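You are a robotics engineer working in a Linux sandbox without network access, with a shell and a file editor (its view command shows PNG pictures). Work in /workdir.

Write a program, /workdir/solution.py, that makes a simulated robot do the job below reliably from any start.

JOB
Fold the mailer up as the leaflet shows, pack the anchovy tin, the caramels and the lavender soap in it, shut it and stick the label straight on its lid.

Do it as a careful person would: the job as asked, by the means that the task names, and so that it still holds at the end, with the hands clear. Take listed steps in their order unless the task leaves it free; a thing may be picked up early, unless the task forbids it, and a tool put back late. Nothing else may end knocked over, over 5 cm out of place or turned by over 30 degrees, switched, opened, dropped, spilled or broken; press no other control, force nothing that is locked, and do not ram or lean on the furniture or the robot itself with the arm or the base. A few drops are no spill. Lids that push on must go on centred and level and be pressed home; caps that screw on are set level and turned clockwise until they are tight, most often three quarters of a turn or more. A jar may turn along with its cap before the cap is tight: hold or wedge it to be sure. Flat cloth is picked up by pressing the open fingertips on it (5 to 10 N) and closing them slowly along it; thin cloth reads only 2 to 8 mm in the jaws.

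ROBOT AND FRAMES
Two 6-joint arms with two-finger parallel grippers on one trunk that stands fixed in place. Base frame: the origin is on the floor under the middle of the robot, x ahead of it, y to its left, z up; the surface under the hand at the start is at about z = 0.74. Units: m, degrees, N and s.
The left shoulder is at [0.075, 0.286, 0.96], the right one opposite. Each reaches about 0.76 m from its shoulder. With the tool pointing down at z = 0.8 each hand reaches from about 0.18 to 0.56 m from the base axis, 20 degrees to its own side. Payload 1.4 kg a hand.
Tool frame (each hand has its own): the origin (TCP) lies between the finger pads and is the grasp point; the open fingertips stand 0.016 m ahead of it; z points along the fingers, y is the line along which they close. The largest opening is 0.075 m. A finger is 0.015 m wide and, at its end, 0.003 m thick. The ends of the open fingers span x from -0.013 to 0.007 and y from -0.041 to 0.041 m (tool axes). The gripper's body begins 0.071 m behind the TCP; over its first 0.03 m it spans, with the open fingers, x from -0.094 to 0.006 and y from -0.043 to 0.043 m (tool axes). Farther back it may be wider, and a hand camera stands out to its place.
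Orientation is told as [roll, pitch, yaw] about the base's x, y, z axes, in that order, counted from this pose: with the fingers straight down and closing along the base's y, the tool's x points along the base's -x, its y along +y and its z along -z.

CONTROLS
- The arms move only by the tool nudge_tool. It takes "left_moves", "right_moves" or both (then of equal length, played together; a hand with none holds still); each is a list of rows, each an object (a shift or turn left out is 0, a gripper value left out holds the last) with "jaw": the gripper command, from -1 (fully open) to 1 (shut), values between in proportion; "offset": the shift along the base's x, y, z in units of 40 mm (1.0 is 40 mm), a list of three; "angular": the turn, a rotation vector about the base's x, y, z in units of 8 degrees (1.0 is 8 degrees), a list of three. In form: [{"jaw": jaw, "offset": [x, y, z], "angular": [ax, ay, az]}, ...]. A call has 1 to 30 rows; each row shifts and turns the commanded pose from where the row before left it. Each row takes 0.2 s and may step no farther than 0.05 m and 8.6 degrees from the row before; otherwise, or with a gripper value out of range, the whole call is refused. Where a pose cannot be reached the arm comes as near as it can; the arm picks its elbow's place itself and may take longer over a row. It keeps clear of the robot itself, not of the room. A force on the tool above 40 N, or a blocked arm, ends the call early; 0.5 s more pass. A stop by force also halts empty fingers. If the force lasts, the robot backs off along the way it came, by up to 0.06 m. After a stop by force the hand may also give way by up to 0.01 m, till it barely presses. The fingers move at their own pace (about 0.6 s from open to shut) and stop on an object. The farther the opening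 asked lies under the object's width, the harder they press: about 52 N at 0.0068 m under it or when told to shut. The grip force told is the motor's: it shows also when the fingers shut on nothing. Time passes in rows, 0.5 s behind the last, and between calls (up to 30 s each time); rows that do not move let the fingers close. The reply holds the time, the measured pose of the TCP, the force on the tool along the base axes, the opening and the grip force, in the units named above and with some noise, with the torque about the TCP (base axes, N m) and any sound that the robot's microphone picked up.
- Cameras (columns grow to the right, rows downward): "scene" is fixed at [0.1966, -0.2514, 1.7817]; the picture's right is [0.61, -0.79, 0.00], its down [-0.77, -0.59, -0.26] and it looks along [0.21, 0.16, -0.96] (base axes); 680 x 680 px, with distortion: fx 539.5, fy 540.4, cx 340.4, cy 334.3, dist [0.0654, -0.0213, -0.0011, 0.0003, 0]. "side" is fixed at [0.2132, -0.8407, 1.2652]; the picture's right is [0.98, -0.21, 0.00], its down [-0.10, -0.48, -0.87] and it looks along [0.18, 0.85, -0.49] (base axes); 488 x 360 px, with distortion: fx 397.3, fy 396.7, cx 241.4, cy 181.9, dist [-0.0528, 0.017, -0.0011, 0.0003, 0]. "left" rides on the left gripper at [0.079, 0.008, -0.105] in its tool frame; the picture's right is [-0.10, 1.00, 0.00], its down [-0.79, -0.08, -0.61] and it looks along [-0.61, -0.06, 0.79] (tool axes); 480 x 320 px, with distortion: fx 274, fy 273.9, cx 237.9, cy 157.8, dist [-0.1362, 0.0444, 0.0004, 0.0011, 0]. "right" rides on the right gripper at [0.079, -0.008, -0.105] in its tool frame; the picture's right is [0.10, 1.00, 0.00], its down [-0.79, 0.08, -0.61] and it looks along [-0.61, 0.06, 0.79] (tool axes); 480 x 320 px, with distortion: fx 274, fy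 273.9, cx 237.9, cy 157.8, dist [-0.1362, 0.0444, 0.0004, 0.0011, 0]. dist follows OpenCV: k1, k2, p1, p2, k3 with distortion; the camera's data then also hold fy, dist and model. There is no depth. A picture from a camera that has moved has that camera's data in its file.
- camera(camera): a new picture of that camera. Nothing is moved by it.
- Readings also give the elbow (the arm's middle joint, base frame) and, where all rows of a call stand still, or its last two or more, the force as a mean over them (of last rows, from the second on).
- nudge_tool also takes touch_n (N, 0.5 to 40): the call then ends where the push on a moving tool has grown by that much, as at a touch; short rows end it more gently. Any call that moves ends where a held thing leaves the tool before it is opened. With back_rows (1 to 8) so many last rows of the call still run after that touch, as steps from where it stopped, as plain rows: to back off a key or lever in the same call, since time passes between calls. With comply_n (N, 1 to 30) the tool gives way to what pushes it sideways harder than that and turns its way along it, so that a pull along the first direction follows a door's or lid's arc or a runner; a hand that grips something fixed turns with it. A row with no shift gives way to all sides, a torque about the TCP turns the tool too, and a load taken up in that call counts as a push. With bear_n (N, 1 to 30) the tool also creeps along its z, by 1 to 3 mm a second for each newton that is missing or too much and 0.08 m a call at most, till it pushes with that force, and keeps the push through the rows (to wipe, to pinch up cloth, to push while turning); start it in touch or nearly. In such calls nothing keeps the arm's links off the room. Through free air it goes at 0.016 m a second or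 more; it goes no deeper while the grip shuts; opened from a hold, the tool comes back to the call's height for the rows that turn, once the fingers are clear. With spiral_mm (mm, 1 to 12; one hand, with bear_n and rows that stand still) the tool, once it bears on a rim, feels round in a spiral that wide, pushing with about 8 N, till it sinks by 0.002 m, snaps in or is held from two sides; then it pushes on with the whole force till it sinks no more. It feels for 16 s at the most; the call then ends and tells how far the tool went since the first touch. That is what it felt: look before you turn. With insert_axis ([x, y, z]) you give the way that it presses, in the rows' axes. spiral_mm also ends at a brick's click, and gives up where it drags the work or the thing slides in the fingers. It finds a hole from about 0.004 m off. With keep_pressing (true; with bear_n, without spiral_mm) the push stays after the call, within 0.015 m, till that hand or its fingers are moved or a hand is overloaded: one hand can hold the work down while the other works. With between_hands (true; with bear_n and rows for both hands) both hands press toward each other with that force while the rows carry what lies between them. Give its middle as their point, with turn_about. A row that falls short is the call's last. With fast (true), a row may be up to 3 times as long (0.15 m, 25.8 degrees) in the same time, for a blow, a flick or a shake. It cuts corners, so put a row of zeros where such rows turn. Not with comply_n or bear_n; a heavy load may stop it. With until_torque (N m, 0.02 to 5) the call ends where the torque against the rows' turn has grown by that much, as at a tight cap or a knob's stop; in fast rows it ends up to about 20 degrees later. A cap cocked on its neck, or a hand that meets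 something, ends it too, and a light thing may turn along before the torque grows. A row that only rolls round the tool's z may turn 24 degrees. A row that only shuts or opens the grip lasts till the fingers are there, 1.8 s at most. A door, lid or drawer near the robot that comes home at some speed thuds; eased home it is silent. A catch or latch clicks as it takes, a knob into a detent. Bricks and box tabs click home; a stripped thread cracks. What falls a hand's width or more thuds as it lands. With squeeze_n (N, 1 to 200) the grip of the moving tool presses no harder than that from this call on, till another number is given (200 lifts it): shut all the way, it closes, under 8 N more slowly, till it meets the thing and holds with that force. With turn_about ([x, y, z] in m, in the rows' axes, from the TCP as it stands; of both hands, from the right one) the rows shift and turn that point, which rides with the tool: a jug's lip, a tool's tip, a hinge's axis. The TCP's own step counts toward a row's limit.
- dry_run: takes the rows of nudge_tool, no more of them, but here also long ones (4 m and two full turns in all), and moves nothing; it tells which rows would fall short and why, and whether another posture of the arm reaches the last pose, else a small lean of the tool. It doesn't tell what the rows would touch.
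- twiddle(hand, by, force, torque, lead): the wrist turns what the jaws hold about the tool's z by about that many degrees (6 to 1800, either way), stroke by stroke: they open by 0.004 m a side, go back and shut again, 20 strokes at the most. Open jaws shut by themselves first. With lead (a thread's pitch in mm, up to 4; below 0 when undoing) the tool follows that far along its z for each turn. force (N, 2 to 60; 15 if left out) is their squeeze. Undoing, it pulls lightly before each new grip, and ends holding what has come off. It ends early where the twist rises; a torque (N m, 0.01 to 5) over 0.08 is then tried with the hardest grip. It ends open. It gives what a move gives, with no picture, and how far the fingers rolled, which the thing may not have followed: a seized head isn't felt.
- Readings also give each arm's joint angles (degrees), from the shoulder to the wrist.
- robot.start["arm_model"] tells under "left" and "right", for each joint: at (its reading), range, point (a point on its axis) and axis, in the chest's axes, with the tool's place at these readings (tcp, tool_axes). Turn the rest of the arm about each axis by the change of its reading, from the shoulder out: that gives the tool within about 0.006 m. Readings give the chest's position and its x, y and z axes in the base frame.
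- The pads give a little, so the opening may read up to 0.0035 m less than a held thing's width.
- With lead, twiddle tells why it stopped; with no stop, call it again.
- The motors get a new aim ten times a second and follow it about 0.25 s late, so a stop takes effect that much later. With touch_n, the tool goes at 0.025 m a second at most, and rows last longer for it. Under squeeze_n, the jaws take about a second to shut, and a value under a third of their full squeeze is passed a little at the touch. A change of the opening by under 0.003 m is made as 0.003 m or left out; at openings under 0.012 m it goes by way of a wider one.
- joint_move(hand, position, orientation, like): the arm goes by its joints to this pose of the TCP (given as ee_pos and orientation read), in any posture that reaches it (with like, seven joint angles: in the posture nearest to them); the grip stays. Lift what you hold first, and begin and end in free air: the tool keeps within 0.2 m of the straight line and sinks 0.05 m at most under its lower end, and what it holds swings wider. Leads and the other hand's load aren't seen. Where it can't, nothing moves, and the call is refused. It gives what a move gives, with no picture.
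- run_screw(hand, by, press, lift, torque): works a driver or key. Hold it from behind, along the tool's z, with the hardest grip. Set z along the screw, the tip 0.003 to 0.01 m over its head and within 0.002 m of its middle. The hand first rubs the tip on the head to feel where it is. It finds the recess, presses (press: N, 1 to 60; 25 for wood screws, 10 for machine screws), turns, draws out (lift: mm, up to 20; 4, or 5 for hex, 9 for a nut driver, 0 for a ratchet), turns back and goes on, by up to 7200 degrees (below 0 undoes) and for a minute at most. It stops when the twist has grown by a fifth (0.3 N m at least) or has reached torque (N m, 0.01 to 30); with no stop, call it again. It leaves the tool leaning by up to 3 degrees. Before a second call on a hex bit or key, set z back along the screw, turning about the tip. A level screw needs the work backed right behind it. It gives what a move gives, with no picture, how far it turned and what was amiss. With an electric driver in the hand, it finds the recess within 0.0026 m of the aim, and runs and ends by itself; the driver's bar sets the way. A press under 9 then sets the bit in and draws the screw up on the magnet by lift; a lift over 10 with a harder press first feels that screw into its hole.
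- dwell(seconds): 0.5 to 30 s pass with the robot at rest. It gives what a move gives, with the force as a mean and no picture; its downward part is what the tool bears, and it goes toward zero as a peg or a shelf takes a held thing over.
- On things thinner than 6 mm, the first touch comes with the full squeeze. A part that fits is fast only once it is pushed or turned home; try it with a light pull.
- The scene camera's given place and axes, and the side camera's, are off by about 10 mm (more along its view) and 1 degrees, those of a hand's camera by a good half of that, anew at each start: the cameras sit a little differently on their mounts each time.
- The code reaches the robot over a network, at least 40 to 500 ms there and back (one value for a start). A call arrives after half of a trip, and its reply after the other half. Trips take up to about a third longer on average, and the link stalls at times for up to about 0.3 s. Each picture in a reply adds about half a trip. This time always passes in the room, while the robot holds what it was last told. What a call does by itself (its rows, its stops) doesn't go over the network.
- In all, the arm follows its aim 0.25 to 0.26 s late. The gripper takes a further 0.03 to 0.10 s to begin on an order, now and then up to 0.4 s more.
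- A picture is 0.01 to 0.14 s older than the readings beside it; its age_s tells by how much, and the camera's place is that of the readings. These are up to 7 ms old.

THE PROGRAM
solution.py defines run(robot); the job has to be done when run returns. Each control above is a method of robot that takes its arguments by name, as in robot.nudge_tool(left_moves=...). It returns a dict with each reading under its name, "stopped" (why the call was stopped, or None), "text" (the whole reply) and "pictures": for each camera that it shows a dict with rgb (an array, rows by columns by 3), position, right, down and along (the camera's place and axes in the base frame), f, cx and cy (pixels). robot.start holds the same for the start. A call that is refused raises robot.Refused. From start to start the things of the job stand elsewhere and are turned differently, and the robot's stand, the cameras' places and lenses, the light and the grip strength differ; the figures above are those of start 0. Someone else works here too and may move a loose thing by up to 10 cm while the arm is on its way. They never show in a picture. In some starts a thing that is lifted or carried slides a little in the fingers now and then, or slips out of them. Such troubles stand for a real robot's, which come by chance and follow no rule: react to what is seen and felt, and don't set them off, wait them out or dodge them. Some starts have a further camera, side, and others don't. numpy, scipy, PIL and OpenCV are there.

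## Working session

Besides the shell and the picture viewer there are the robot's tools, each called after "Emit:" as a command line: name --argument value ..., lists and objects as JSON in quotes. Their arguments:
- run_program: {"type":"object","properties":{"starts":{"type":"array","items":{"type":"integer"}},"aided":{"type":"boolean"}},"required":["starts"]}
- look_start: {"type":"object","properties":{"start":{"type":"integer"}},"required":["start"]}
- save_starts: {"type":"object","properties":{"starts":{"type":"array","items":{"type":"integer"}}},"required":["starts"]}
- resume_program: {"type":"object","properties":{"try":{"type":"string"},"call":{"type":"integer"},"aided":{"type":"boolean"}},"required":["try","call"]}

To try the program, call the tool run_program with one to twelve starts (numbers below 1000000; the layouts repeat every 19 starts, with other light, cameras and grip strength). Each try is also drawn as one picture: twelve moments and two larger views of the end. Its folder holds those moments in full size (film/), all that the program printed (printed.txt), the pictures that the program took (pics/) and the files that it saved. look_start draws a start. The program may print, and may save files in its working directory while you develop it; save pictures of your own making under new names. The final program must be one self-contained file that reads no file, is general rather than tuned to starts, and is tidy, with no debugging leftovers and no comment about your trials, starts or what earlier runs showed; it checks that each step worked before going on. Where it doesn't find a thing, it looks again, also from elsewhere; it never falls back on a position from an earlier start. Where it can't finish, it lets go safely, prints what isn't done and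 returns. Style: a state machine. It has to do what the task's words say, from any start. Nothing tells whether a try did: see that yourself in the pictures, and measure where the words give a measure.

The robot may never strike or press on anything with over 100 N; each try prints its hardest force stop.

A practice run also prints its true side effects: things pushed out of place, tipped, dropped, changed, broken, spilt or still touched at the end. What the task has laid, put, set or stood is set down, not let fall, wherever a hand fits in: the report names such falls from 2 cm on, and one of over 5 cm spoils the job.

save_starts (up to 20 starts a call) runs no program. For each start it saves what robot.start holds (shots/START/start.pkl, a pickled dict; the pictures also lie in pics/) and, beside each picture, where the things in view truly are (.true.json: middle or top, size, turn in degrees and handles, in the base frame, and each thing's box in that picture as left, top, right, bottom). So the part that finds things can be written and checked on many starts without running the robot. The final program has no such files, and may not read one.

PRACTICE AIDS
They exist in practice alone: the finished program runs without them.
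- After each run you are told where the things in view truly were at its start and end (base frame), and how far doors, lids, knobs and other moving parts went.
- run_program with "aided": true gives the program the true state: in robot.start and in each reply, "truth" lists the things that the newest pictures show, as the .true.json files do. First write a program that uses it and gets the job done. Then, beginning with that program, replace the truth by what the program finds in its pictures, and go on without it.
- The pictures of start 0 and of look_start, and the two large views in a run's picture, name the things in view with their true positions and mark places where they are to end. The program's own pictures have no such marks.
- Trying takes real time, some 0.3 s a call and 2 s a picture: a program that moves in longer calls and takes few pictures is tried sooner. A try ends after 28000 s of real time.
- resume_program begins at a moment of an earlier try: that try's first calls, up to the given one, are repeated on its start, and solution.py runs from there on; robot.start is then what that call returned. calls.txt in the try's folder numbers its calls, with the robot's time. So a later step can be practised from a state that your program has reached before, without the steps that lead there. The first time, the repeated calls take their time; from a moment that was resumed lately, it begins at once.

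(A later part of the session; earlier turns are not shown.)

```bash
cd /workdir/src; cat c_sight.py; cat ../dev/recal2.py
```

```text
# ---------------------------------------------------------------- seeing

class Part:
    """A convex piece of a thing, with marks along its edges at which pictures are measured."""

    def __init__(self, thing, name, outline, thickness, pose=np.eye(4), creases=()):
        self.thing, self.name, self.thickness, self.pose = thing, name, thickness, pose
        outline = outline[cv2.convexHull(outline.astype(np.float32), returnPoints=False)[:, 0]]
        sides = np.roll(outline, -1, 0) - outline
        outward = unit(np.c_[sides[:, 1], -sides[:, 0], 0 * sides[:, 0]])
        cut = [thing == "mailer" and not any(abs((a + side / 2 - p[:2]) @ out[:2]) < 1e-4 for p, out in creases)
               for a, side in zip(outline, sides)]
        planes = np.r_[[[0, 0, -1, 0], [0, 0, 1, -thickness]], np.c_[outward, -(outward[:, :2] * outline).sum(1)]]
        self.planes, self.cut = np.resize(planes, (10, 4)), np.resize([False, False] + cut, 10)
        self.corners = np.r_[np.c_[outline, [0] * len(outline)], np.c_[outline, [thickness] * len(outline)]]
        marks = [(*(a + unit(side) * along), 0, *out, is_cut) for a, side, out, is_cut in zip(outline, sides, outward, cut)
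                 for along in np.linspace(0.005, length(side) - 0.005, int(length(side) / 0.008))]
        self.marks = np.array([m for m in marks if not (name == "lid" and m[0] > 0.205 or name == "front" and abs(m[1]) < 0.014)])


def make_parts():
    parts = [Part("mailer", name, outline, CARD, creases=[p[1:3] for n, p in PANELS.items() if p[0] and name in (n, p[0])])
             for name, (_, _, _, outline) in PANELS.items()]
    parts += [Part(name, name, rectangle(*good["size"][:2]), good["size"][2]) for name, good in GOODS.items()]
    parts += [Part("feeder", "block", FEEDER, FEEDER_TOP - 0.002), Part("feeder", "label", LABEL, 0.0002, frame(FEEDER_TOP * UP))]
    parts += [Part("label", "label", LABEL, 0.0002)]
    return parts + [Part("leaflet", "drawing", rectangle(0.046, 0.064) + [up, y], 0.0002, LEAFLET)
                    for up in (0.066, 0.195) for y in np.linspace(-0.157, 0.157, 5)]


PARTS = make_parts()
# For each thing: weights on red, green, blue and a constant that all give more than zero on it,
# weights that make it stand out from what is around it, and the least step that these make at its edge.
COLOURS = {
    "mailer": ([[-1.8, 0, 1, -0.06], [0, -1.22, 1, -0.03]], [-0.25, -0.75, 1], 0.13),
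    "anchovy tin": ([[0.5, 0.5, -1.22, -0.08], [-0.7, 1, 0, 0]], [0.5, 0.5, -1], 0.13),
    "caramels": ([[1, -1.15, 0, -0.07], [1, 0, -1.2, 0], [0, -1, 1, 0.17]], [1, -1, 0], 0.14),
    "lavender soap": ([[0, -1.08, 1, -0.04], [1, -0.97, 0, 0], [-1, 0, 1, 0]], [0.5, -1, 0.5], 0.08),
    "feeder": ([[-1, -1, -1, 2.1], [1.9, 0, -1, 0.05], [-1, 0, 0.98, 0]], [1, 0, 0], 0.25),
    "label": ([[1, 0, 0, -0.6]], [1, 0, 0], 0.25),
    "leaflet": ([[-1.14, 0, 1, -0.02], [0, -1.04, 1, 0]], [-1, 0, 1], 0.1),
}
TEAL = [[-1.35, 1, 0, -0.03], [0, 1, -0.8, 0], [-1.35, 0, 1, 0]]
GRID = 0.003


def twist(point, axis):
    """Velocity at the origin and spin of a turn about an axis through a point."""
    return np.concatenate([np.cross(point, axis), axis], -1)


def cast(origin, rays, planes):
    """For each ray, the first part that it meets (-1 for none) and the plane of that part."""
    slope = (rays.astype(np.float32) @ planes[..., :3].reshape(-1, 3).T.astype(np.float32)).reshape(len(rays), -1, 10)
    way = -(planes @ np.r_[origin, 1]).astype(np.float32) / (slope + np.float32(1e-12))
    entries = np.where(slope < 0, way, -np.inf)
    entry = entries.max(-1)
    entry[(entry > np.where(slope < 0, np.inf, way).min(-1)) | (entry < 0)] = np.inf
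    each, first = np.arange(len(rays)), entry.argmin(1)
    return np.where(np.isfinite(entry[each, first]), first, -1), entries[each, first].argmax(-1)


class View:
    """A picture in which the table has its true colour, with what the robot hides in it."""

    def __init__(self, camera, picture, hands):
        self.camera, self.size = camera, np.array(picture["rgb"].shape[1::-1])
        self.focal, self.middle = np.array([picture["f"], picture["fy"]]), np.array([picture["cx"], picture["cy"]])
        self.dist = np.array(picture["dist"], float)
        axes = Rotation.from_matrix(np.transpose([picture[k] for k in ("right", "down", "along")])).as_matrix()
        self.told = frame(picture["position"], axes)
        if camera in HANDS:
            arm = hands[camera]
            self.joints, self.mount = (arm.q, arm.weight(arm.q), arm.play), inverse(arm.chain(arm.q)[0]) @ self.told
        rgb = picture["rgb"].astype(np.float32)
        table = self.sample(rgb, self.pixels(self.told, plane(0.3, 0.65, -0.55, 0.55, TABLE, 0.008))).reshape(-1, 3)
        table = table[(table.max(1) < 1.5 * table.min(1)) & (table.min(1) > 80)]
        table = np.percentile(table, 60, axis=0) if len(table) > 40 else np.array([190, 181, 167])
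        self.rgb = rgb * np.float32([1.05, 1.0, 0.92] / table)
        self.hidden, self.shades = np.zeros(rgb.shape[:2], np.float32), {}

    def pixels(self, pose, points):
        local = (points - pose[:3, 3]) @ pose[:3, :3]
        x, y = np.moveaxis(local[..., :2] / np.maximum(local[..., 2:], 1e-3), -1, 0)
        k1, k2, p1, p2, k3 = self.dist
        r2 = x * x + y * y
        swell = 1 + r2 * (k1 + r2 * (k2 + r2 * k3))
        bent = np.stack([x * swell + 2 * p1 * x * y + p2 * (r2 + 2 * x * x), y * swell + p1 * (r2 + 2 * y * y) + 2 * p2 * x * y], -1)
        return np.where((r2 < 2.8)[..., None] & (local[..., 2:] > 0.01), bent * self.focal + self.middle, -999.0)

    def rays(self, pose, pixels):
        flat = cv2.undistortPoints(((pixels - self.middle) / self.focal).reshape(-1, 1, 2), np.eye(3), self.dist)[:, 0]
        return np.c_[flat, np.ones(len(flat))] @ pose[:3, :3].T

    @staticmethod
    def sample(image, pixels, outside=0.0):
        return cv2.remap(image, pixels.astype(np.float32), None, cv2.INTER_LINEAR, borderValue=(outside,) * 3)

    def hide(self, pose, balls, radii):
        for ball, radius, pixel in zip(balls - pose[:3, 3], radii, self.pixels(pose, balls)):
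            if pixel[0] > -900 and length(ball) > radius + 0.03:
                size = self.focal[0] * radius * length(ball) / (ball @ pose[:3, 2]) ** 2
                cv2.circle(self.hidden, (int(pixel[0]), int(pixel[1])), int(size + 3), 1.0, -1)

    def clear(self, pixels):
        return (self.sample(self.hidden, pixels[None], 1.0)[0] < 0.01) & ((pixels > 4) & (pixels < self.size - 5)).all(1)

    def coloured(self, tests):
        tests = np.array(tests, np.float32)
        return (self.rgb @ tests[:, :3].T + tests[:, 3] > 0).all(-1).astype(np.float32)

    def edges(self, thing, pixels, across, thin, reach):
        """How far along its normal the nearest edge, or thin line, lies from each pixel; NaN if none is within reach."""
        _, weights, least = COLOURS[thing]
        if thing not in self.shades:
            self.shades[thing] = self.rgb @ np.float32(weights)
        steps = np.arange(-int(reach.max()) - 4, int(reach.max()) + 4.1, 0.5)
        lines, along = pixels[:, None] + steps[:, None] * across[:, None], across[:, None, ::-1] * [1, -1]
        shade = sum(self.sample(self.shades[thing], lines + k * along, np.nan) for k in (-1.3, 0, 1.3)) / 3

        def at(k):
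            return shade[:, 6 + k:shade.shape[1] - 6 + k]

        thin, steps = thin[:, None], steps[7:-7]
        strength = np.where(thin, (at(-5) + at(5)) / 2 - at(0), at(-2) - at(2))
        real = np.where(thin, np.minimum(at(-6), at(6)) - at(0) > 0.6 * least,
                        (at(-5) - at(5) > least) & (at(5) < 0.6 * at(-5)) & (strength > 0.3 * (at(-5) - at(5))))
        before, peak, after = strength[:, :-2], strength[:, 1:-1], strength[:, 2:]
        distance = np.where(real[:, 1:-1] & (peak >= before) & (peak > after), abs(steps), np.inf)
        best = np.arange(len(pixels)), distance.argmin(1)
        offset = steps[best[1]] + 0.25 * (before - after)[best] / np.minimum((before + after - 2 * peak)[best], -1e-6)
        found = distance[best] <= reach
        return np.where(found & self.clear(pixels + np.where(found, offset, 0)[:, None] * across), offset, np.nan)


def plane(near, far, right, left, height, step=GRID):
    """A grid of points on a level plane."""
    x, y = np.meshgrid(np.arange(near, far, step), np.arange(right, left, step), indexing="ij")
    return np.stack([x, y, np.full(x.shape, height)], -1)


def spans(sizes):
    ends = np.cumsum(list(sizes.values()))
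    return {name: slice(end - size, end) for (name, size), end in zip(sizes.items(), ends)}


# What is estimated: the errors of arms and cameras and the places of things, which last from look to look;
# and for one look, the creases and what else is amiss in each picture (pose, and width of edges).
CAMERAS = ("scene", "side") + HANDS
STATE = spans({"left": 36, "right": 36, "scene": 6, "side": 6, **{name: 3 for name in COLOURS}, "creases": len(CREASES),
               **{camera + " picture": 7 for camera in CAMERAS}})
LASTING, WHOLE = STATE["creases"].start, STATE["right picture"].stop
PICTURE_DOUBT = {camera: [0.0003] * 3 + [0.003 if camera in HANDS else 0.0001] * 3 + [0.3] for camera in CAMERAS}


class Sight:
    """Keeps track of where the things are, and of the errors of arms and cameras, by fitting edges to pictures."""

    def __init__(self, hands):
        self.hands = hands
        self.cameras = [c for c in CAMERAS if c in hands.robot.start["pictures"]]
        self.state = np.zeros(WHOLE)
        sizes = np.r_[ERROR_SIZES, ERROR_SIZES, ([0.012] * 3 + [0.014] * 3) * 2, [0.01] * 3 * len(COLOURS)]
        self.doubt = np.diag(sizes ** 2)
        self.heights = {}  # of the things that are known and lie still
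        self.root = "floor"  # the panel that lies on the table

    def pose(self, thing, state=None):
        x, y, yaw = (self.state if state is None else state)[STATE[thing]]
        return frame([x, y, self.heights[thing]], turn(yaw * UP))

    def suppose(self, thing, pose, shift=0.0, swing=0.0):
        """Take a thing to have gone to a pose, give or take a shift and a swing in degrees."""
        span = STATE[thing]
        self.state[span], self.heights[thing] = (pose[0, 3], pose[1, 3], np.radians(heading(pose))), pose[2, 3]
        self.doubt[span, span] += np.diag([shift, shift, np.radians(swing)]) ** 2

    def view(self, camera, picture=None):
        view = View(camera, picture or self.hands.picture(camera), self.hands)
        pose = self.camera(view, self.state)[0]
        view.hide(pose, np.c_[[0.11] * 21, np.linspace(-0.5, 0.5, 21), [0.83] * 21], [0.055] * 21)
        for hand, arm in self.hands.arms.items():
            q = arm.q + arm.joint_errors(arm.errors, arm.q, arm.weight(arm.q), arm.play)
            points = arm.chain(q)[1]
            balls = np.vstack([balls_at(arm, q, arm.opening), place(arm.foot(arm.errors), np.linspace(points[1], points[2], 5))])
            view.hide(pose, balls, np.r_[RADII, [0.05] * 5] + (0.002 if hand == camera else 0.005))
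        return view

    def camera(self, view, state):
        """A camera's pose, and the twist that each number of the state gives it."""
        twists, span, own = np.zeros((WHOLE, 6)), STATE[view.camera], STATE[view.camera + " picture"]
        errors = state[span]
        if view.camera in HANDS:
            arm, (q, weight, play) = self.hands[view.camera], view.joints
            pose = arm.true_pose(errors, *view.joints) @ view.mount @ frame(errors[30:33], turn(errors[33:]))
            joints = twist(*arm.chain(q + arm.joint_errors(errors, *view.joints))[1:])
            twists[span][:30] = np.vstack([joints * np.reshape(k, (-1, 1)) for k in (1, q - arm.middle, weight, play)] + [np.eye(6)])
        else:
            pose = view.told @ frame(errors[:3], turn(errors[3:]))
        pose = pose @ frame(state[own][:3], turn(state[own][3:6]))
        twists[span][-6:] = twists[own][:6] = np.vstack([np.c_[pose[:3, :3].T, np.zeros((3, 3))], twist(pose[:3, 3], pose[:3, :3].T)])
        return pose, twists

    def parts(self, state):
        """The parts that lie still, their poses, and the twist that each number of the state gives them."""
        parts = [part for part in PARTS if part.thing in self.heights and part.thing != "leaflet"]
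        things = {name: self.pose(name, state) for name in self.heights}
        panels = folded(dict(zip(CREASES, np.degrees(state[STATE["creases"]]))))
        base = things.get("mailer", np.eye(4)) @ inverse(panels[self.root])
        poses = np.array([base @ panels[p.name] if p.thing == "mailer" else things[p.thing] @ p.pose for p in parts])
        creases = np.array([twist(place(base @ panels[c], PANELS[c][1]), (base @ panels[c])[:3, :3] @ np.cross(PANELS[c][2], UP))
                            for c in CREASES])
        twists = np.zeros((len(parts), WHOLE, 6))
        for part, own in zip(parts, twists):
            own[STATE[part.thing]] = np.eye(6)[0], np.eye(6)[1], twist(things[part.thing][:3, 3], UP)
            if part.thing == "mailer":
                own[STATE["creases"]] = creases * [[(c in hinges(part.name)) - (c in hinges(self.root))] for c in CREASES]
        return parts, poses, twists

    def marks(self, view, state, placed, wanted):
        """The marks of the wanted parts that a picture should show as an edge of their colour, or as a thin line in it."""
        (parts, poses, twists), (camera, camera_twists) = placed, self.camera(view, state)
        found = []
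        for k, (part, pose) in enumerate(zip(parts, poses)):
            if wanted(part):
                eye, points, outward = place(inverse(pose), camera[:3, 3]), part.marks[:, :3], part.marks[:, 3:6]
                facing = ((eye - points) * outward).sum(1) > 0
                near = ~facing if part.thing in GOODS else np.full(len(points), eye[2] > 0)
                found.append(np.c_[place(pose, points + np.outer(near, part.thickness * UP)),
                                   place(pose, points + np.outer(~near, part.thickness * UP)), outward @ pose[:3, :3].T,
                                   np.cross(outward, UP) @ pose[:3, :3].T, facing * part.marks[:, 6], [k] * len(points)])
        found = np.vstack(found)
        found = found[view.clear(view.pixels(camera, found[:, :3]))]
        if not len(found):
            return None
        points, behind, outward, along, cut, owner = *np.split(found[:, :12], 4, 1), found[:, 12] > 0, found[:, 13].astype(int)
        pixels = view.pixels(camera, points)
        slopes = np.stack([view.pixels(camera, points + step) - pixels for step in 1e-4 * np.eye(3)], 1) / 1e-4
        across = unit(np.einsum("ni,nij->nj", along, slopes))[:, ::-1] * [1, -1]
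        pull = np.einsum("nij,nj->ni", slopes, across)
        way = np.sign((pull * outward).sum(1))[:, None]
        across, pull = across * way, pull * way
        width = cut * (pull * (behind - points)).sum(1)
        probes = np.c_[np.tile([-2.5, -0.8, 1.0, 3.0], (len(points), 1)), width / 2, width + 2.5]
        planes = np.array([part.planes @ inverse(pose) for part, pose in zip(parts, poses)])
        met, face = cast(camera[:3, 3], view.rays(camera, pixels[:, None] + probes[..., None] * across[:, None]), planes)
        met, face = met.reshape(probes.shape), face.reshape(probes.shape)
        kinds = np.array([p.thing + " block" * (p.name == "block") for p in parts] + [""])
        tinted = (kinds[met] == kinds[owner, None]) & ~np.array([p.cut for p in parts])[met, face]
        inside = tinted[:, 0] & tinted[:, 1] & (met[:, 1] == owner)
        thin = inside & (width > 0.7) & (width < 4) & (met[:, 4] == owner) & tinted[:, 5]
        seen = thin | inside & ~tinted[:, 2] & ~tinted[:, 3]
        seen &= (kinds[owner] != "feeder") | (kinds[met[:, 3]] == "feeder block")
        points, pixels = np.where(thin[:, None], (points + behind) / 2, points), pixels + (thin * width / 2)[:, None] * across
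        wrench = np.c_[pull, np.cross(points, pull)][seen]
        rows = np.einsum("nkj,nj->nk", twists[owner[seen]], wrench) - wrench @ camera_twists.T
        rows[:, STATE[view.camera + " picture"].stop - 1] = ~thin[seen]
        return {"view": view, "pixels": pixels[seen], "across": across[seen], "thin": thin[seen], "rows": rows,
                "state": state.copy(), "thing": kinds[owner[seen]], "part": np.array([p.name for p in parts])[owner[seen]],
                "noise": np.hypot(0.25, length(pull[seen]) * np.where(kinds[owner[seen]] == "mailer", 0.0004, 0.0008))}

    def misses(self, marks, state, reach):
        """How far from its place at this state each mark is seen."""
        bias = STATE[marks["view"].camera + " picture"].stop - 1
        shift = marks["rows"] @ (state - marks["state"]) + marks["rows"][:, bias] * marks["state"][bias]
        pixels, misses = marks["pixels"] + shift[:, None] * marks["across"], np.empty(len(shift))
        for thing in set(marks["thing"]):
            own = marks["thing"] == thing
            misses[own] = marks["view"].edges(thing, pixels[own], marks["across"][own], marks["thin"][own], reach[own])
        return misses

    def all_marks(self, views, state, wanted):
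        placed = self.parts(state)
        return [m for m in (self.marks(view, state, placed, wanted) for view in views) if m and len(m["rows"])]

    def fit(self, views, things, slack):
        """Fit the state to pictures; slack holds how many degrees each crease may be off.

        Gives the state, its covariance, and for each mark its camera, thing, part and whether the picture agrees.
        """
        first = self.state.copy()
        first[STATE["creases"].stop:] = 0
        prior = np.diag(np.concatenate([np.zeros(LASTING), np.radians(slack)] + [PICTURE_DOUBT[c] for c in CAMERAS]) ** 2)
        prior[:LASTING, :LASTING] = self.doubt
        root, state, doubt = np.linalg.cholesky(prior), first, prior
        for k in range(9):
            if k in (0, 2, 4, 6):
                marks = self.all_marks(views, state, lambda part: part.thing in things and part.name != "block")
                if not marks:
                    return first, prior, []
                rows, noise = (np.concatenate([m[key] for m in marks]) for key in ("rows", "noise"))
                scaled = rows @ root
                widest = length(scaled)
            spread = np.maximum(np.sqrt(((rows @ doubt) * rows).sum(1)), widest * 0.55 ** k * (k < 7))
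            reach = np.split(np.minimum(2.5 * spread + 2.5, 45), np.cumsum([len(m["rows"]) for m in marks])[:-1])
            misses = np.concatenate([self.misses(m, state, r) for m, r in zip(marks, reach)])
            seen, misses = np.isfinite(misses), np.nan_to_num(misses)
            target = misses + rows @ (state - first)
            for scale in (1.0, 0.5, 0.25):
                size = np.hypot(noise, 0.7 * scale * spread * (k < 7))
                weights = seen / (1 + (misses / (2 * size)) ** 2) ** 2 / (5 * size ** 2)
                inner = np.linalg.inv(np.eye(WHOLE) + (scaled.T * weights) @ scaled)
                state = first + root @ inner @ (scaled.T @ (weights * target))
                misses = target - rows @ (state - first)
            doubt = root @ inner @ root.T
        agreed = seen & (abs(misses) < 0.6 + 2.5 * noise)
        labels = [(m["view"].camera, thing, part) for m in marks for thing, part in zip(m["thing"], m["part"])]
        return state, doubt, [(*label, ok) for label, ok in zip(labels, agreed)]

    def accept(self, state, doubt):
        self.state, self.doubt = state, doubt[:LASTING, :LASTING].copy()
        for hand, arm in self.hands.arms.items():
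            arm.recalibrate(state[STATE[hand]].copy())

    def scan(self, views, creases, angles, step, panel):
        """For each of these angles of some creases, how well the pictures agree with a panel and those that hang on it."""
        scores, spots = [], [STATE["creases"].start + CREASES.index(c) for c in creases]
        for angle in angles:
            state, score = self.state.copy(), 0.0
            state[spots], state[STATE["creases"].stop:] = np.radians(angle), 0
            for marks in self.all_marks(views, state, lambda part: part.thing == "mailer" and panel in hinges(part.name) + ["floor"]):
                swing = abs(marks["rows"][:, spots].sum(1)) * np.radians(step)
                score += np.where(np.isfinite(self.misses(marks, state, 1.5 + 2 * marks["noise"] + swing / 2)), 1, -0.6).sum()
            scores.append(score)
        return np.array(scores)

    def from_above(self, view, tests, grid):
        """A picture laid on a grid: above zero where it has a colour, below where it hasn't, zero where it can't be seen."""
        signs = (2 * view.coloured(tests) - 0.6) * (1 - view.hidden)
        return view.sample(signs, view.pixels(self.camera(view, self.state)[0], grid))

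    def outline(self, view, thing, pose, height):
        """A thing at a pose as a camera would lay it on a level plane: 1 on its colour, -1 round it, else 0."""
        eye, panels = self.camera(view, self.state)[0][:3, 3], folded(dict(zip(CREASES, np.degrees(self.state[STATE["creases"]]))))
        shapes = []
        for part in PARTS:
            if part.thing == thing:
                corners = place(pose @ (panels[part.name] if thing == "mailer" else part.pose), part.corners)
                laid = eye + (corners - eye) * ((eye[2] - height) / np.maximum(eye[2] - corners[:, 2:], 0.4 * (eye[2] - height)))
                shapes.append((np.round((laid - pose[:3, 3])[:, 1::-1] / GRID * 16).astype(np.int32), (thing, part.name) != ("feeder", "label")))
        half = max(abs(shape).max() for shape, _ in shapes) // 16 + 6
        inside, ring = np.zeros((2, 2 * half + 1, 2 * half + 1), np.uint8)
        for shape, own in shapes:
            cv2.fillConvexPoly(inside, cv2.convexHull(shape + 16 * half), int(own), shift=4)
            cv2.fillConvexPoly(ring, cv2.convexHull(shape + 16 * half), 1, shift=4)
        return 2.0 * np.float32(inside) - cv2.dilate(ring, np.ones((9, 9), np.uint8))

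    def find(self, views, thing, area, yaws, height=TABLE, edges=()):
        """Search an area (near, far, right, left) for a thing. Gives its likeliest pose, and how well it matches.

        What lies beyond the table's edges, or is much too large, is none of the goods.
        """
        level = height + {"mailer": CARD, "feeder": FEEDER_TOP, "leaflet": 0.0}.get(thing, 0.014)
        border, best = 0.45 if thing in ("mailer", "leaflet") else 0.18, (None, 0.0)
        grid = plane(*(np.array(area) + [-border, border] * 2), level)
        maps = [self.from_above(view, COLOURS[thing][0], grid) for view in views]
        for signs in maps * (thing in GOODS):
            _, blobs, sizes, _ = cv2.connectedComponentsWithStats(cv2.erode((signs > 0.7).astype(np.uint8), None))
            signs[(blobs > 0) & (sizes[:, 2:4].max(1) * GRID > 0.17)[blobs]] = 0
            for normal, offset in edges:
                signs[grid @ normal < offset - 0.02] = 0
        margin, middle = round(border / GRID), (np.mean(area[:2]), np.mean(area[2:]))
        for _ in range(2):
            best = (best[0], 0.0)
            for yaw in yaws:
                scores = 0
                for view, signs in zip(views, maps):
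                    shape = self.outline(view, thing, frame([*middle, height], rz(yaw)), level)
                    shape = np.where(shape > 0, 0.5 / (shape > 0).sum(), shape * 0.5 / (shape < 0).sum()).astype(np.float32)
                    match = cv2.filter2D(signs, -1, shape, borderType=cv2.BORDER_CONSTANT)
                    scores = scores + np.maximum(match[margin:-margin, margin:-margin], 0) ** 2
                x, y = np.unravel_index(scores.argmax(), scores.shape)
                if np.sqrt(scores[x, y]) > best[1]:
                    best = frame([area[0] + x * GRID, area[2] + y * GRID, height], rz(yaw)), np.sqrt(scores[x, y])
            if best[0] is None:
                break
            middle, yaws = best[0][:2, 3], heading(best[0]) + np.linspace(-1, 1, 9) * (yaws[1] - yaws[0])
        return best

    def table_edges(self, view):
        """The near and side edges of the table that show by their teal border, each as a normal into the table and its offset."""
        edges = []
        for facing, area in ((0, (0.1, 0.42, -0.6, 0.6)), (90, (0.15, 0.85, -0.9, -0.35)), (-90, (0.15, 0.85, 0.4, 0.95))):
            grid = plane(*area, TABLE)
            teal = grid[self.from_above(view, TEAL, grid) > 0.7]
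            normals = [rz(facing + a)[:, 0] for a in np.arange(-12, 12.1, 0.5)]
            counts = np.array([np.convolve(np.histogram(teal @ n, 600, (-300 * GRID, 300 * GRID))[0], np.ones(6), "valid") for n in normals])
            k, first = np.unravel_index(counts.argmax(), counts.shape)
            if counts.max() > 220:
                edges.append((normals[k], (first - 301) * GRID))
        return edges

    def find_fingertips(self, hand, views):
        """The open fingers are what stays dark in all of a hand's pictures; their tips tell how its camera is mounted."""
        view, span, zoom = views[0], slice(STATE[hand].stop - 6, STATE[hand].stop), 4
        bright = cv2.GaussianBlur(np.max([v.rgb.max(-1) for v in views], 0), (0, 0), 0.7)
        for tip in np.array([[0.0065, -0.039, 0.016], [0.0065, 0.039, 0.016]]):
            def pixel(errors):
                return view.pixels(view.mount @ frame(errors[:3], turn(errors[3:])), tip)

            expected = pixel(self.state[span])
            left, top = np.int32(expected - 36)
            window = cv2.resize(bright[top:top + 100, left:left + 72], None, fx=zoom, fy=zoom)
            dark = window < (np.percentile(window[-20 * zoom:], 15) + np.median(window[:30 * zoom])) / 2
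            _, blobs, sizes, _ = cv2.connectedComponentsWithStats(dark.astype(np.uint8))
            down, right = np.nonzero(blobs == 1 + sizes[1:, 4].argmax())
            seen = np.array([right[down < down.min() + 3 * zoom].mean() + 0.5, down.min()]) / zoom - 0.5 + [left, top]
            rows = np.zeros((2, LASTING))
            rows[:, span] = np.transpose([pixel(self.state[span] + step) - expected for step in 1e-5 * np.eye(6)]) / 1e-5
            gain = self.doubt @ rows.T @ np.linalg.inv(rows @ self.doubt @ rows.T + 0.7 ** 2 * np.eye(2))
            if down.min() > zoom:
                self.accept(self.state + np.pad(gain @ (seen - expected), (0, WHOLE - LASTING)), self.doubt - gain @ rows @ self.doubt)
from recal import *
def forget(s,hand):
    span=STATE[hand];st=s.state.copy();d=s.doubt.copy();st[span]=0;d[span]=0;d[:,span]=0;d[span,span]=np.diag(ERROR_SIZES**2);s.accept(st,d)
def new(w,groups,enough=0.9):
    log=[]
    for kind,views in groups:
        if kind=='all':
            w.views=views if log or MODE=='A' else [v for v in views if v.camera not in HANDS]
            r=w.locate('mailer',0.004,anywhere=True);cs=' '.join('%s %d %.2f'%(c,*agreement(w.marks,c)) for c in w.sight.cameras)
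            print('   all %.2f'%r,cs,'%.0f %.0f'%tuple(w.box[:2,3]*1e3))
        else:
            if MODE=='A': forget(w.sight,views[0].camera)
            kept=w.sight.state.copy(),w.sight.doubt.copy();outs=[]
            for first in range(0,len(views),2):
                w.sight.accept(kept[0].copy(),kept[1]);w.sight.find_fingertips(views[0].camera,views)
                for v in views[first:]+views[:first]: w.views=[v];w.locate('mailer',0.0001)
                sc=score(w,views);s=sum(n*a for n,a in sc)/sum(n for n,a in sc)
                outs.append((s,w.sight.state.copy(),w.sight.doubt.copy()))
                if s>enough: break
            log.append(' '.join('%.2f'%o[0] for o in outs));w.sight.accept(*max(outs,key=lambda o:o[0])[1:])
    return log
MODE=sys.argv[1]
for run in sys.argv[2:]:
    t0=time.time();w,g=load(run);log=new(w,g);w.truth=w.box
    print(MODE,run[:3],run[9:],log,report(w,g),'%.0f %.0f'%tuple(w.box[:2,3]*1e3),tips(w),'%.0fs'%(time.time()-t0),flush=True)
```

```bash
cd /workdir/src; cat e_fold.py
```

```text
# ---------------------------------------------------------------- folding

def pad(R, facing, opening=0.075):
    """The inner corner of that fingertip whose pad faces the given way."""
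    return SPINE - np.array([0, opening / 2, 0]) * np.sign(R[:, 1] @ facing)


def behind_edge(T, edge, R, tip, depth):
    """The tool pose in which a finger lies against an edge of the panel T and reaches behind it."""
    along = R[:, 2] - max(0.0, R[:, 2] @ T[:3, 2]) * T[:3, 2]
    return tip_at(place(T, edge) + depth * unit(along), R, tip)


FLANK = np.array([-0.016, 0, 0.004])  # a point on the fingers' slanting edge
HEEL = np.array([-0.041, 0, -0.014])  # the middle of that edge
PALM = np.array([0.005, 0, -0.071])  # the edge of the gripper's body, between the fingers


class Folder(Worker):
    """The moves that fold the mailer up. The hand that is named works; the other holds."""

    def __init__(self, hands):
        super().__init__(hands)
        self.locked, self.folds, self.holder = set(), {}, None

    def hold(self, hand, x, y, R, force=20.0, height=0.1, raised=0.0):
        """Press the mailer down with the shut fingers, at a spot that may be raised by so much till then."""
        self.approach(hand, tip_at([x, y, 0.015 + raised], R), height, SHUT)
        self.holder = hand
        self.go(hand, tip_at([x, y, CARD], R), step=0.005, push=-3 * UP)
        self.bear_down(hand, force)

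    def hold_flat(self, hand, x, y, force=20.0):
        """Lay the fingers' slanting edge on the blank and press with all its length, so that the mailer can't turn."""
        arm, R = self.hands[hand], sided(hand, 90, 5, -37)
        self.approach(hand, tip_at([x, y, 0.015], R), 0.1, SHUT)
        arm.contact, self.holder = HEEL, hand
        self.go(hand, tip_at([x, y, CARD], R), step=0.005, push=-3 * UP)
        for _ in range(2):
            self.press(hand, -0.6 * force * UP)
            self.hands.seat(hand)
        self.bear_down(hand, force)

    def bear_down(self, hand, force, rows=3):
        """Press down with a force, or with less where the joints' friction brings its reading near the robot's limit."""
        self.press(hand, -0.7 * force * UP, rows)
        self.press(hand, -min(force, 0.7 * force + 31 - length(self.hands[hand].force)) * UP)

    @staticmethod
    def on_side(hand, x, twist, lean=43):
        """The pose in which the shut fingers lie on top of a finished side."""
        return tip_at([x, SIDE[hand] * 0.092, 0.067], rz(-SIDE[hand] * twist) @ sided(hand, 90, 0, -lean), FLANK)

    def hold_side(self, hand, twist=8.0, x=-0.004):
        """Hold the mailer down by a side: on the flat strip, or on the top once it is rolled."""
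        if hand not in self.locked:
            return self.hold(hand, -0.008, SIDE[hand] * 0.142, sided(hand, 30, 4, -33), 22)
        self.approach(hand, shifted(self.on_side(hand, x, twist), 0.013 * UP), 0.10, SHUT)
        self.hands[hand].contact, self.holder = FLANK, hand
        self.go(hand, self.on_side(hand, x, twist), step=0.004, push=-2 * UP)
        self.bear_down(hand, 20, 7)

    def let_go(self, hand, height=0.1):
        """Ease the push, lift the fingers off, and draw them back along their length if their tips were pressing."""
        arm = self.hands[hand]
        self.press(hand, -2 * UP, 4)
        if arm.contact is FLANK:
            self.hands.go(hand, shifted(arm.goal, 0.03 * UP), step=0.008)
            arm.contact = TIP
            return
        here, arm.contact = arm.pose, TIP
        back = -here[:3, 2] / max(0.5, -here[2, 2])
        self.hands.go(hand, shifted(here, 0.012 * UP), step=0.006)
        self.hands.go(hand, shifted(here, 0.012 * UP + (height - 0.012) * back))

    def reach_edge(self, hand, edge, inward, R, force):
        """Set an open finger on the table beside a flat panel and push its pad against the cut edge.

        Gives the height at which the fingertip reads there.
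        """
        arm = self.hands[hand]
        arm.contact = tip = pad(R, inward)
        for down in (3.0, 4.5, 6.0):
            self.go(hand, tip_at(edge - 0.011 * inward + 0.008 * UP, R, tip), step=0.008, rest=1, free=True)
            self.go(hand, tip_at(edge - 0.008 * inward, R, tip), step=0.003, push=-3 * UP, rest=1)
            ground = np.clip(place(arm.pose, tip)[2] - TABLE, -0.004, 0.005)
            self.trace("down", hand, tip)
            self.go(hand, tip_at(edge + ground * UP, R, tip), step=0.002, push=(2 + down / 2) * inward - down * UP)
            self.press(hand, force * inward - down * UP)
            self.trace("edge", hand, tip)
            if place(arm.pose, tip)[2] - TABLE < ground + 0.0006:
                break
            self.press(hand, -1.0 * UP)
        self.press(hand, force * inward + 0.5 * UP)
        return ground

    def swing(self, hand, crease, goal, station, force=0.0, most=10.0, step=6.0, gain=150.0, rows=3):
        """Turn a crease to an angle; station(angle) gives the pose, the way the panel moves and a further push.

        The push that the crease needs is found on the way, from how far the fingertip trails, and is given
        back; None tells that the finger has slipped off the edge against which it pushed.
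        """
        arm, start = self.hands[hand], self.angles[crease]
        marks = np.linspace(start, goal, int(abs(goal - start) / step) + 2)
        for last, mark in zip(marks, marks[1:]):
            poses, normals, pushes = zip(*[station(a) for a in np.linspace(last, mark, rows + 1)[1:]])
            self.angles[crease] = mark
            for _ in range(3):
                self.follow({hand: poses}, pushes={hand: [p + force * n for p, n in zip(pushes, normals)]})
                miss = (place(arm.goal, arm.contact) - place(arm.pose, arm.contact)) @ self.box[:3, :3]
                self.trace(f"swing {mark:.0f} force {force:.1f}", hand, arm.contact)
                if length(pushes[-1]) > 5 and miss @ unit(pushes[-1]) < -0.022:
                    return None
                lag = miss @ normals[-1]
                spent, force = force >= most, np.clip(force + gain * lag, 0.0, most)
                if lag < 0.006 or spent or not gain:
                    break
                poses, normals, pushes = poses[-1:] * 2, normals[-1:] * 2, pushes[-1:] * 2
        return force

    def set_crease(self, hand, crease, station, force, seconds=8.0):
        """Hold a fold till it has set, and ease it back to where it will rest."""
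        fold = self.folds[crease] = self.angles[crease]
        self.hands.wait(seconds)
        self.trace("held", hand, self.hands[hand].contact)
        rest = 0.62 * (fold - 5)
        angles = np.linspace(fold, rest - 4, int((fold - rest) / 6) + 2)[1:]
        poses, normals, _ = zip(*[station(a) for a in angles])
        self.angles[crease] = rest
        self.follow({hand: poses}, pushes={hand: [n * force * max(0.0, (a - rest) / (fold - rest) - 0.3) for a, n in zip(angles, normals)]})

    def pry(self, hand, crease, station, lift, step):
        """Lift a flat panel by the grip of a pad on its cut edge, so far that it stays a little raised."""
        self.swing(hand, crease, step / 2, station, 0.5, gain=0, rows=7)
        if self.swing(hand, crease, lift, station, 2.0, gain=0, step=2 * step, rows=7) is None:
            station(1.0)
            self.angles[crease] = 1.0
        else:
            self.hands.wait(3)
            self.swing(hand, crease, 10, station, 0.0, gain=0, step=2 * step, rows=5)

    def leave(self, hand, away, distance=0.04):
        """Move off a panel, and back along the fingers."""
        arm = self.hands[hand]
        off = shifted(arm.goal, self.box[:3, :3] @ away)
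        self.hands.go(hand, off, shifted(off, -distance * off[:3, 2]), step=0.015)
        arm.contact = TIP

    # ------------------------------------------------------------ front and back

    def crease_walls(self, hand):
        """Crease the back wall by lifting all that lies before it, and the front wall on the way down."""
        s, helper, front = SIDE[hand], OTHER[hand], max(self.angles["front"], 0.0)
        edge, ground = np.array([-0.1208, s * 0.036, 0.0]), 0.0
        head_start = front / 3  # a bent front wall raises the edge as much as this angle of the back wall would

        def lifted(a):
            return inverse(folded({"back": a})["back"])

        def prying(a):
            T, R = lifted(a), sided(hand, -97, 5, -15)
            return tip_at(place(T, edge) + ground * UP, R, pad(R, AHEAD)), T[:3, 2], 8 * T[:3, 0]

        def resting(a, depth=0.018):
            T, R = lifted(a) @ folded({"front": front})["front"], sided(hand, -92, 24, -24)
            return behind_edge(T, edge, R, pad(R, AHEAD), depth), T[:3, 2], T[:3, 0] * np.interp(a + front, [20, 50], [2.5, 0])

        def on_floor(a):
            spot = place(lifted(a), [0.008, -s * (0.02 + 0.001 * head_start), CARD + 0.001])
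            return tip_at(spot, sided(helper, np.interp(a, [10, 35], [-20, -65]), 0, -32))

        bent = self.angles["back"]
        self.approach(hand, shifted(prying(0)[0] if bent + head_start < 5 else resting(bent)[0], [-0.012 - 0.0003 * bent, 0, 0.03]), 0.06, OPEN)
        self.hold(helper, 0.092, -s * 0.02, sided(helper, -72, -5, -40), 20, 0.08, 0.0008 * bent * (self.sight.root == "floor"))
        self.sight.root = "back"
        for lift in (38, 42, 44):
            if self.angles["back"] + head_start < 5:
                self.angles["back"] = 0.0
                ground = self.reach_edge(hand, edge, AHEAD, prying(0)[0][:3, :3], 8)
                self.pry(hand, "back", prying, lift, 7)
                self.leave(hand, -0.012 * AHEAD, 0.0)
                self.check({("back",): (0, 24)})
        self.expect(self.angles["back"] + head_start >= 5, "the front edge of the blank didn't come up")
        first = self.angles["back"] = max(self.angles["back"] - 1, 7 - head_start, 0.0)
        self.go(hand, shifted(resting(first)[0], [-0.02, 0, 0]), step=0.01, rest=1, free=True)
        self.hands[hand].contact = pad(resting(first)[0][:3, :3], AHEAD)
        self.go(hand, resting(first)[0], step=0.004, push=resting(first)[2])
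        self.press(helper, -14 * UP)
        force = self.swing(hand, "back", 72, resting, 1.0, most=3, step=8, gain=50, rows=4)
        self.set_crease(hand, "back", resting, force, 6)

        # The edge comes to rest high on the finger, so that pressing the floor down bends the front wall well up.
        rest, low = self.angles["back"], max(10 - head_start, 0.0)
        self.let_go(helper, 0.06)
        self.go(helper, shifted(on_floor(rest), 0.02 * UP), on_floor(rest), step=0.015, rest=1)
        down, depths = np.linspace([rest, 0.018], [low, 0.029], 12).T
        self.follow({helper: [on_floor(a) for a in down], hand: [resting(a - 1, depth)[0] for a, depth in zip(down, depths)]})
        self.trace("tipped", hand, self.hands[hand].contact)
        self.sight.root, self.angles["front"] = "floor", max(front, 29.0)
        station = self.front_station(hand, 0.036, 3.5, 0.075, 0.029)
        pose, normal, push = station(self.angles["front"])
        self.follow({helper: np.array([on_floor(a) for a in np.linspace(low, 0, 7)]), hand: [pose] * 7},
                    pushes={helper: -22 * UP, hand: push + 2.5 * normal})
        self.trace("pressed", hand, self.hands[hand].contact)
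        force = self.swing(hand, "front", 52, station, 3.0, most=8, step=6, gain=150)
        self.press(helper, -17 * UP)
        force = self.swing(hand, "front", 76, station, min(force, 3.5), most=5, step=8, gain=100)
        self.set_crease(hand, "front", station, force, 5)
        self.leave(hand, -0.008 * AHEAD, 0.03)
        self.let_go(helper, 0.08)

    @staticmethod
    def front_station(hand, y, along, opening, depth=0.015):
        def station(a):
            T = folded({"front": a})["front"]
            R = sided(hand, np.interp(a, [70, 150], [-92, -102]), np.interp(a, [60, 110, 150], [24, 12, 17]), -22)
            edge = [np.interp(a, [110, 150], [-0.1208, -0.114]), SIDE[hand] * y, 0]
            pose = behind_edge(T, edge, R, pad(R, AHEAD, opening), np.interp(a, [42, 70], [depth, 0.015]))
            return pose, T[:3, 2], T[:3, 0] * np.interp(a, [28, 58], [along, 0])
        return station

    def overfold_front(self, hand, fold):
        """Push the front wall far over, so that it springs back to upright."""
        helper, station = OTHER[hand], self.front_station(hand, 0.06, 1.5, 0.04)
        self.hold_flat(helper, 0.018, SIDE[helper] * 0.083)
        self.approach(hand, shifted(station(self.angles["front"])[0], [-0.012, 0, 0]), 0.09, jaws_at(0.04))
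        self.hands[hand].contact = pad(station(0)[0][:3, :3], AHEAD, 0.04)
        force = self.swing(hand, "front", fold, station, 1.0, most=5, step=10, gain=100)
        self.set_crease(hand, "front", station, force)
        self.leave(hand, -0.012 * AHEAD)
        self.let_go(helper, 0.08)

    def overfold_back(self, hand, fold):
        """Push the back wall over by a wing of the lid, and farther on by the foot of the lid."""
        s, helper = SIDE[hand], OTHER[hand]

        def station(a):
            T = folded({**self.angles, "back": a})["lid"]
            R = sided(hand, 30, np.interp(a, [45, 80], [16, 3]), np.interp(a, [60, 110], [-58, -45]))
            return behind_edge(T, [0.185, s * 0.14, 0], R, SPINE, np.interp(a, [35, 60, 102, 130], [0.016, 0.025, 0.03, 0.08])), T[:3, 2], np.zeros(3)

        if fold < 110:
            self.hold(helper, -0.025, -s * 0.045, sided(helper, -90, 16, -28), 15)
        else:
            self.hold_side(helper)
        self.approach(hand, shifted(station(self.angles["back"] - 6)[0], s * 0.045 * LEFT), 0.05, SHUT)
        self.go(hand, station(self.angles["back"] - 6)[0], step=0.015, rest=1, free=True)
        self.trace("behind", hand, SPINE)
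        self.hands[hand].contact = SPINE
        force = self.swing(hand, "back", fold, station, 0.5, most=5, step=8, gain=80)
        self.set_crease(hand, "back", station, force)
        self.go(hand, tip_at(place(station(self.angles["back"] - 6)[0], TIP) + s * 0.05 * LEFT, sided(hand, 30, 16, -50)))
        self.hands[hand].contact = TIP
        self.let_go(helper, 0.08)

    # ------------------------------------------------------------ ears

    def fold_ear(self, hand, end, fold):
        """Push an ear round low down, where the push hardly moves its wall."""
        s, ear, helper = SIDE[hand], f"{hand} {end} ear", OTHER[hand]
        x, swings = {"front": (-0.075, [(58, 20, -13), (60, 16, -18), (50, 16, -17)]),
                     "back": (0.075, [(40, -12, -30), (52, 12, -31), (62, 20, -29)])}[end]

        def station(a):
            T = folded({**self.angles, ear: a})[ear]
            R = sided(hand, *[np.interp(a, [0, 70, 145], k) for k in zip(*swings)])
            return tip_at(place(T, [x, s * 0.138, -0.005]), R), T[:3, 2], np.zeros(3)

        self.hold_side(helper)
        self.approach(hand, shifted(station(self.angles[ear] - 18)[0], [0, 0.04 * s, 0.02]), 0.05, SHUT)
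        self.go(hand, station(self.angles[ear] - 18)[0], step=0.012, rest=1, free=True)
        force = self.swing(hand, ear, fold, station, 0.7, most=3, step=10, gain=80)
        self.set_crease(hand, ear, station, min(force, 1.2))
        self.leave(hand, -0.012 * station(self.angles[ear])[1], 0.08)
        self.let_go(helper)

    # ------------------------------------------------------------ sides

    def bend_side(self, hand, outer, roll):
        """Take a side strip to be bent so; gives the pose of its inner wall."""
        self.angles.update({hand + " outer": outer, hand + " top": roll / 2, hand + " inner": roll / 2})
        return folded(self.angles)[hand + " inner"]

    def strip_end(self, hand):
        """How high the end of a side strip stands."""
        return place(folded(self.angles)[hand + " inner"], [0, SIDE[hand] * 0.227, 0])[2]

    def pry_side(self, hand):
        """Lift the end of a flat strip by its cut edge, far enough for it to stay a little raised."""
        s, ground = SIDE[hand], 0.0
        edge, inward, R = np.array([-0.014, s * 0.227, 0.0]), -s * LEFT, sided(hand, 4, 21, -5)

        def prying(a):
            end = place(self.bend_side(hand, 1, 2 * a), edge)
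            chord = unit(np.array([edge[0], s * 0.0983, 0]) - end)
            return tip_at(end + ground * UP, R, pad(R, inward)), s * np.cross(chord, AHEAD), chord * np.interp(a, [15, 25], [9, 7])

        self.approach(hand, shifted(prying(0)[0], -0.012 * inward + 0.03 * UP), 0.06, OPEN)
        ground = self.reach_edge(hand, edge, inward, R, 9)
        self.angles[hand + " inner"] = 0.0
        self.pry(hand, hand + " inner", prying, 19, 4.5)
        self.leave(hand, -0.015 * inward, 0.0)
        self.check({(hand + " top", hand + " inner"): (0, 22)})

    def raise_side(self, hand):
        """Get a finger under the raised end of a strip, pinch it, and crease its outer wall."""
        s, arm, helper = SIDE[hand], self.hands[hand], OTHER[hand]
        edge, inward, opening = np.array([-0.005, s * 0.227, 0.0]), -s * LEFT, 0.05

        def under(k):
            T = self.bend_side(hand, outer + k * (18 - outer), roll + k * (24 - roll))
            R = sided(hand, 0, 15, np.interp(k, [0, 1], [-32, -42]))
            depth = min(0.03, (place(T, edge)[2] - 0.003) / -R[2, 2])
            return behind_edge(T, edge, R, pad(R, inward, opening), depth), T[:3, 2], -s * T[:3, 1]

        def pinched(*bends):
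            T = self.bend_side(hand, *bends)
            return tip_at(place(T, [-0.002, s * 0.197, CARD / 2]), T[:3, :3] @ rx(-s * 90) @ aim(0, 20, 0))

        self.hold(helper, 0.025, -s * 0.032, sided(helper, -99, 22, -27), 24)
        for _ in range(3):
            if self.strip_end(hand) < 0.011:
                self.pry_side(hand)
        self.expect(self.strip_end(hand) >= 0.011, f"the end of the {hand} strip didn't come up")
        outer, roll = self.angles[hand + " outer"], self.angles[hand + " top"] + self.angles[hand + " inner"]
        first = under(0)[0]
        if length(place(self.box @ first, TIP) - arm.tip) > 0.07:
            self.approach(hand, shifted(first, -0.025 * inward + 0.02 * UP), 0.06, jaws_at(opening))
        self.go(hand, shifted(first, -0.025 * inward + 0.002 * UP), step=0.01, jaw=jaws_at(opening), rest=1, free=True)
        arm.contact = pad(first[:3, :3], inward, opening)
        self.go(hand, first, step=0.005, push=1.5 * inward)
        self.trace("under", hand, arm.contact)
        for k in (0.33, 0.66, 1.0):
            pose, normal, push = under(k)
            self.go(hand, pose, step=0.006, push=push + 1.2 * normal)
        arm.contact = TIP
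        self.go(hand, pinched(25, 27), step=0.004, jaw=SHUT, squeeze_n=20, rest=4)
        self.trace(f"pinched {arm.opening}", hand)
        for stops in (np.linspace((25, 27), (55, 16), 8), np.linspace((55, 16), (86, 8), 8)):
            self.follow({hand: [pinched(*a) for a in stops[1:]]}, pushes={hand: 1.5 * inward})
        self.hands.wait(6)
        self.trace("held", hand)
        self.follow({hand: [pinched(*a) for a in np.linspace((86, 8), (50, 16), 8)[1:]]})
        self.hands.grip(hand, jaws_at(0.03), squeeze_n=200)
        self.leave(hand, np.zeros(3), 0.05)
        self.let_go(helper)

    def draw_ears(self, hand, twist):
        """Lay the fingers across the top edges of the ears and draw them to the middle: that pulls their walls upright.

        Walls that lean out put their ears in the way of the sides.
        """
        s, R = SIDE[hand], rz(-SIDE[hand] * twist) @ sided(hand, 90, 0, -46)
        # For each stroke: the push, and its stops as the place ahead and up, the opening and the roll toward the back.
        strokes = [(8, [(-0.046, 0.063, 0.0, 0), (-0.029, 0.059, 0.0, 0)]),
                   (18, [(0.006, 0.065, 0.074, 2), (0.001, 0.058, 0.046, 5), (0.001, 0.057, 0.046, -2)])]

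        def over(x, z, _, roll):
            return tip_at([x, s * 0.101, z], ry(roll) @ R, FLANK)

        self.approach(hand, shifted(over(*strokes[0][1][0]), 0.012 * UP), 0.10, SHUT)
        self.hands[hand].contact, self.holder = FLANK, hand
        for force, stops in strokes[int(self.angles["front"] > 87):]:
            self.go(hand, shifted(over(*stops[0]), 0.012 * UP), step=0.01, jaw=jaws_at(stops[0][2]), rest=2, free=True)
            self.go(hand, over(*stops[0]), step=0.004, push=-2 * UP)
            self.press(hand, -0.7 * force * UP)
            for last, stop in zip(stops, stops[1:]):
                path = np.linspace(last, stop, 11 if last is stops[0] else 3)[1:]
                self.follow({hand: [over(*k) for k in path]}, {hand: jaws_at(path[:, 2])}, {hand: -force * UP}, rest=2)
                self.trace("drawn", hand, FLANK)
            if stops is strokes[0][1]:
                self.go(hand, shifted(over(*stops[-1]), 0.012 * UP), step=0.004)
        self.hands.wait(25)
        self.angles.update(front=87.0, back=86.0)
        self.let_go(hand)

    def roll_side(self, hand, twist):
        """One open finger turns the inner wall over and down while the other backs the outer wall; then they pinch the side."""
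        s, helper = SIDE[hand], OTHER[hand]
        # For each stop: the place of each fingertip outward and up (mm), the push outward and up (N), their place ahead and their lean.
        stops = [[172, 64, 211, 25, 0, 0, -8, 24], [150, 76, 189, 37, -0.7, 0.3, -8, 24], [122, 83, 161, 46, -1.2, 0.1, -8, 24],
                 [93, 82, 131, 46, -2.2, -1.2, -8, 24], [84, 74, 118, 44, -3, -6, -8, 24], [81, 66, 108, 42, -4, -10, -8, 24],
                 [77, 55, 103, 38, -3, -10, -8, 26], [74, 43, 103, 34, -1, -6, -6, 28], [75, 31, 103, 30, 0, -3, 4, 34]]

        def station(stop):
            lead, trail = np.array([[stop[6], s * stop[0], stop[1]], [stop[6], s * stop[2], stop[3]]]) / 1000
            R = rx(-s * np.degrees(np.arctan2(stop[1] - stop[3], stop[2] - stop[0]))) @ aim(0, stop[7], 0)
            return tip_at((lead + trail) / 2, R), jaws_at(min(0.075, length(lead - trail))), [0, s * stop[4], stop[5]]

        if self.angles[hand + " top"] + self.angles[hand + " inner"] > 70:
            stops[1:7] = [[150, 82, 183, 46, 0, 0, -8, 24], [112, 79, 141, 44, -0.3, 0, -8, 24], [92, 77, 115, 48, -1, 0, -8, 24],
                          [83, 74, 103, 50, -1.5, -0.5, -8, 24], [81, 66, 102, 46, -1, -3, -8, 24], [78, 58, 102, 44, -1, -6, -8, 26]]
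        if helper not in self.locked:
            self.draw_ears(helper, twist)
        self.hold_side(helper, twist)
        first = station(stops[0])[0]
        self.approach(hand, shifted(first, [0, s * 0.035, 0.02]), 0.05, OPEN)
        self.go(hand, first, rest=1, free=True)
        self.hands.heard, sunk = "", 0.0
        for last, stop in zip(stops, stops[1:]):
            poses, jaws, pushes = zip(*[station(k) for k in np.linspace(last, stop, 5)[1:]])
            self.follow({hand: [shifted(T, sunk * UP) for T in poses]}, {hand: jaws}, {hand: pushes}, squeeze_n=200)
            self.trace(f"rolled {stop[:4]} {self.hands[hand].opening}", hand)
            ahead = (self.hands[hand].tip - place(self.hands[hand].goal, TIP)) @ self.box[:3, 1:3] * [s, 1]
            self.expect(length(np.maximum(ahead, 0)) < 0.02, f"the {hand} strip has caught on something")
            if stop is stops[2]:
                sunk = np.clip(0.002 - ahead[1], -0.004, 0.008)
        self.bend_side(hand, 90, 180)
        for squeeze in (10, 15):
            if hand not in self.locked:
                self.lock_side(hand, squeeze)
        self.hands.grip(hand, jaws_at(0.03), squeeze_n=200)
        self.go(hand, *[station(stops[k])[0] for k in (-3, 3, 2)], step=0.012, jaw=jaws_at(0.04))
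        self.let_go(helper)
        if hand not in self.locked:
            self.angles.update({hand + " outer": 52.0, hand + " top": 34.0, hand + " inner": 70.0})

    def lock_side(self, hand, squeeze):
        """Tilt the hand that pinches a side till its palm presses on the top, and the tabs click into their slots.

        A firm pinch brings the tabs over the slots, a light one keeps them there, and the open jaws let them slide home.
        """
        s, arm, helper = SIDE[hand], self.hands[hand], OTHER[hand]
        inward, hold = -s * LEFT, self.hands[helper].push

        def over(z, roll):
            return tip_at([-0.028, s * 0.094, z], rx(s * roll) @ aim(0, 48, 0), PALM)

        self.go(hand, shifted(over(0.081, 0), 0.01 * inward), step=0.004, jaw=jaws_at(0.038), push=-UP, squeeze_n=200)
        arm.contact = PALM
        self.go(hand, shifted(over(0.073, 0), 0.01 * inward), step=0.002, push=-20 * UP, rest=15)
        self.trace(f"pressed 10 {arm.opening} {arm.force}", hand, PALM)
        self.go(hand, shifted(over(0.079, 0), 0.01 * inward), step=0.002, push=-UP)
        self.go(hand, over(0.081, 0), step=0.002, jaw=SHUT, squeeze_n=30, rest=6)
        self.trace(f"pinched {arm.opening}", hand, PALM)
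        self.hands.grip(hand, jaws_at(0.016), squeeze_n=200)
        self.go(hand, over(0.080, 4), step=0.002, jaw=SHUT, squeeze_n=squeeze, rest=7)
        self.trace(f"pinched {arm.opening}", hand, PALM)
        try:
            for force in (10, 17, 24):
                self.go(hand, over(0.075, 5), step=0.002, push=force * (0.1 * inward - UP), rest=3)
                self.trace(f"pressed {force} {arm.opening} {arm.force}", hand, PALM)
                if "click" in self.hands.heard:
                    break
            self.go(hand, over(0.074, 9), step=0.002, push=14 * (0.15 * inward - UP), rest=1)
            for force in (14, 20, 26, 31, 35):
                self.go(hand, over(0.073, 9), step=0.002, push=force * (0.1 * inward - UP), rest=4, jaw=jaws_at(0.016), squeeze_n=200)
                self.trace(f"pressed {force} {arm.opening} {arm.force}", hand, PALM)
                if "click" in self.hands.heard and force > 22:
                    break
        except Overload:
            self.hands.press(helper, hold)
        if "click" in self.hands.heard:
            self.lock(hand)
        self.press(hand, -2 * UP, 6)
        arm.contact = TIP

    def lock(self, side):
        """A side that is locked holds its ears and the front and back walls square."""
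        self.locked.add(side)
        self.square |= {"front", "back"} | {f"{side} {part}" for part in ("outer", "top", "inner", "front ear", "back ear")}
        self.angles.update(dict.fromkeys(self.square, 90.0))
```

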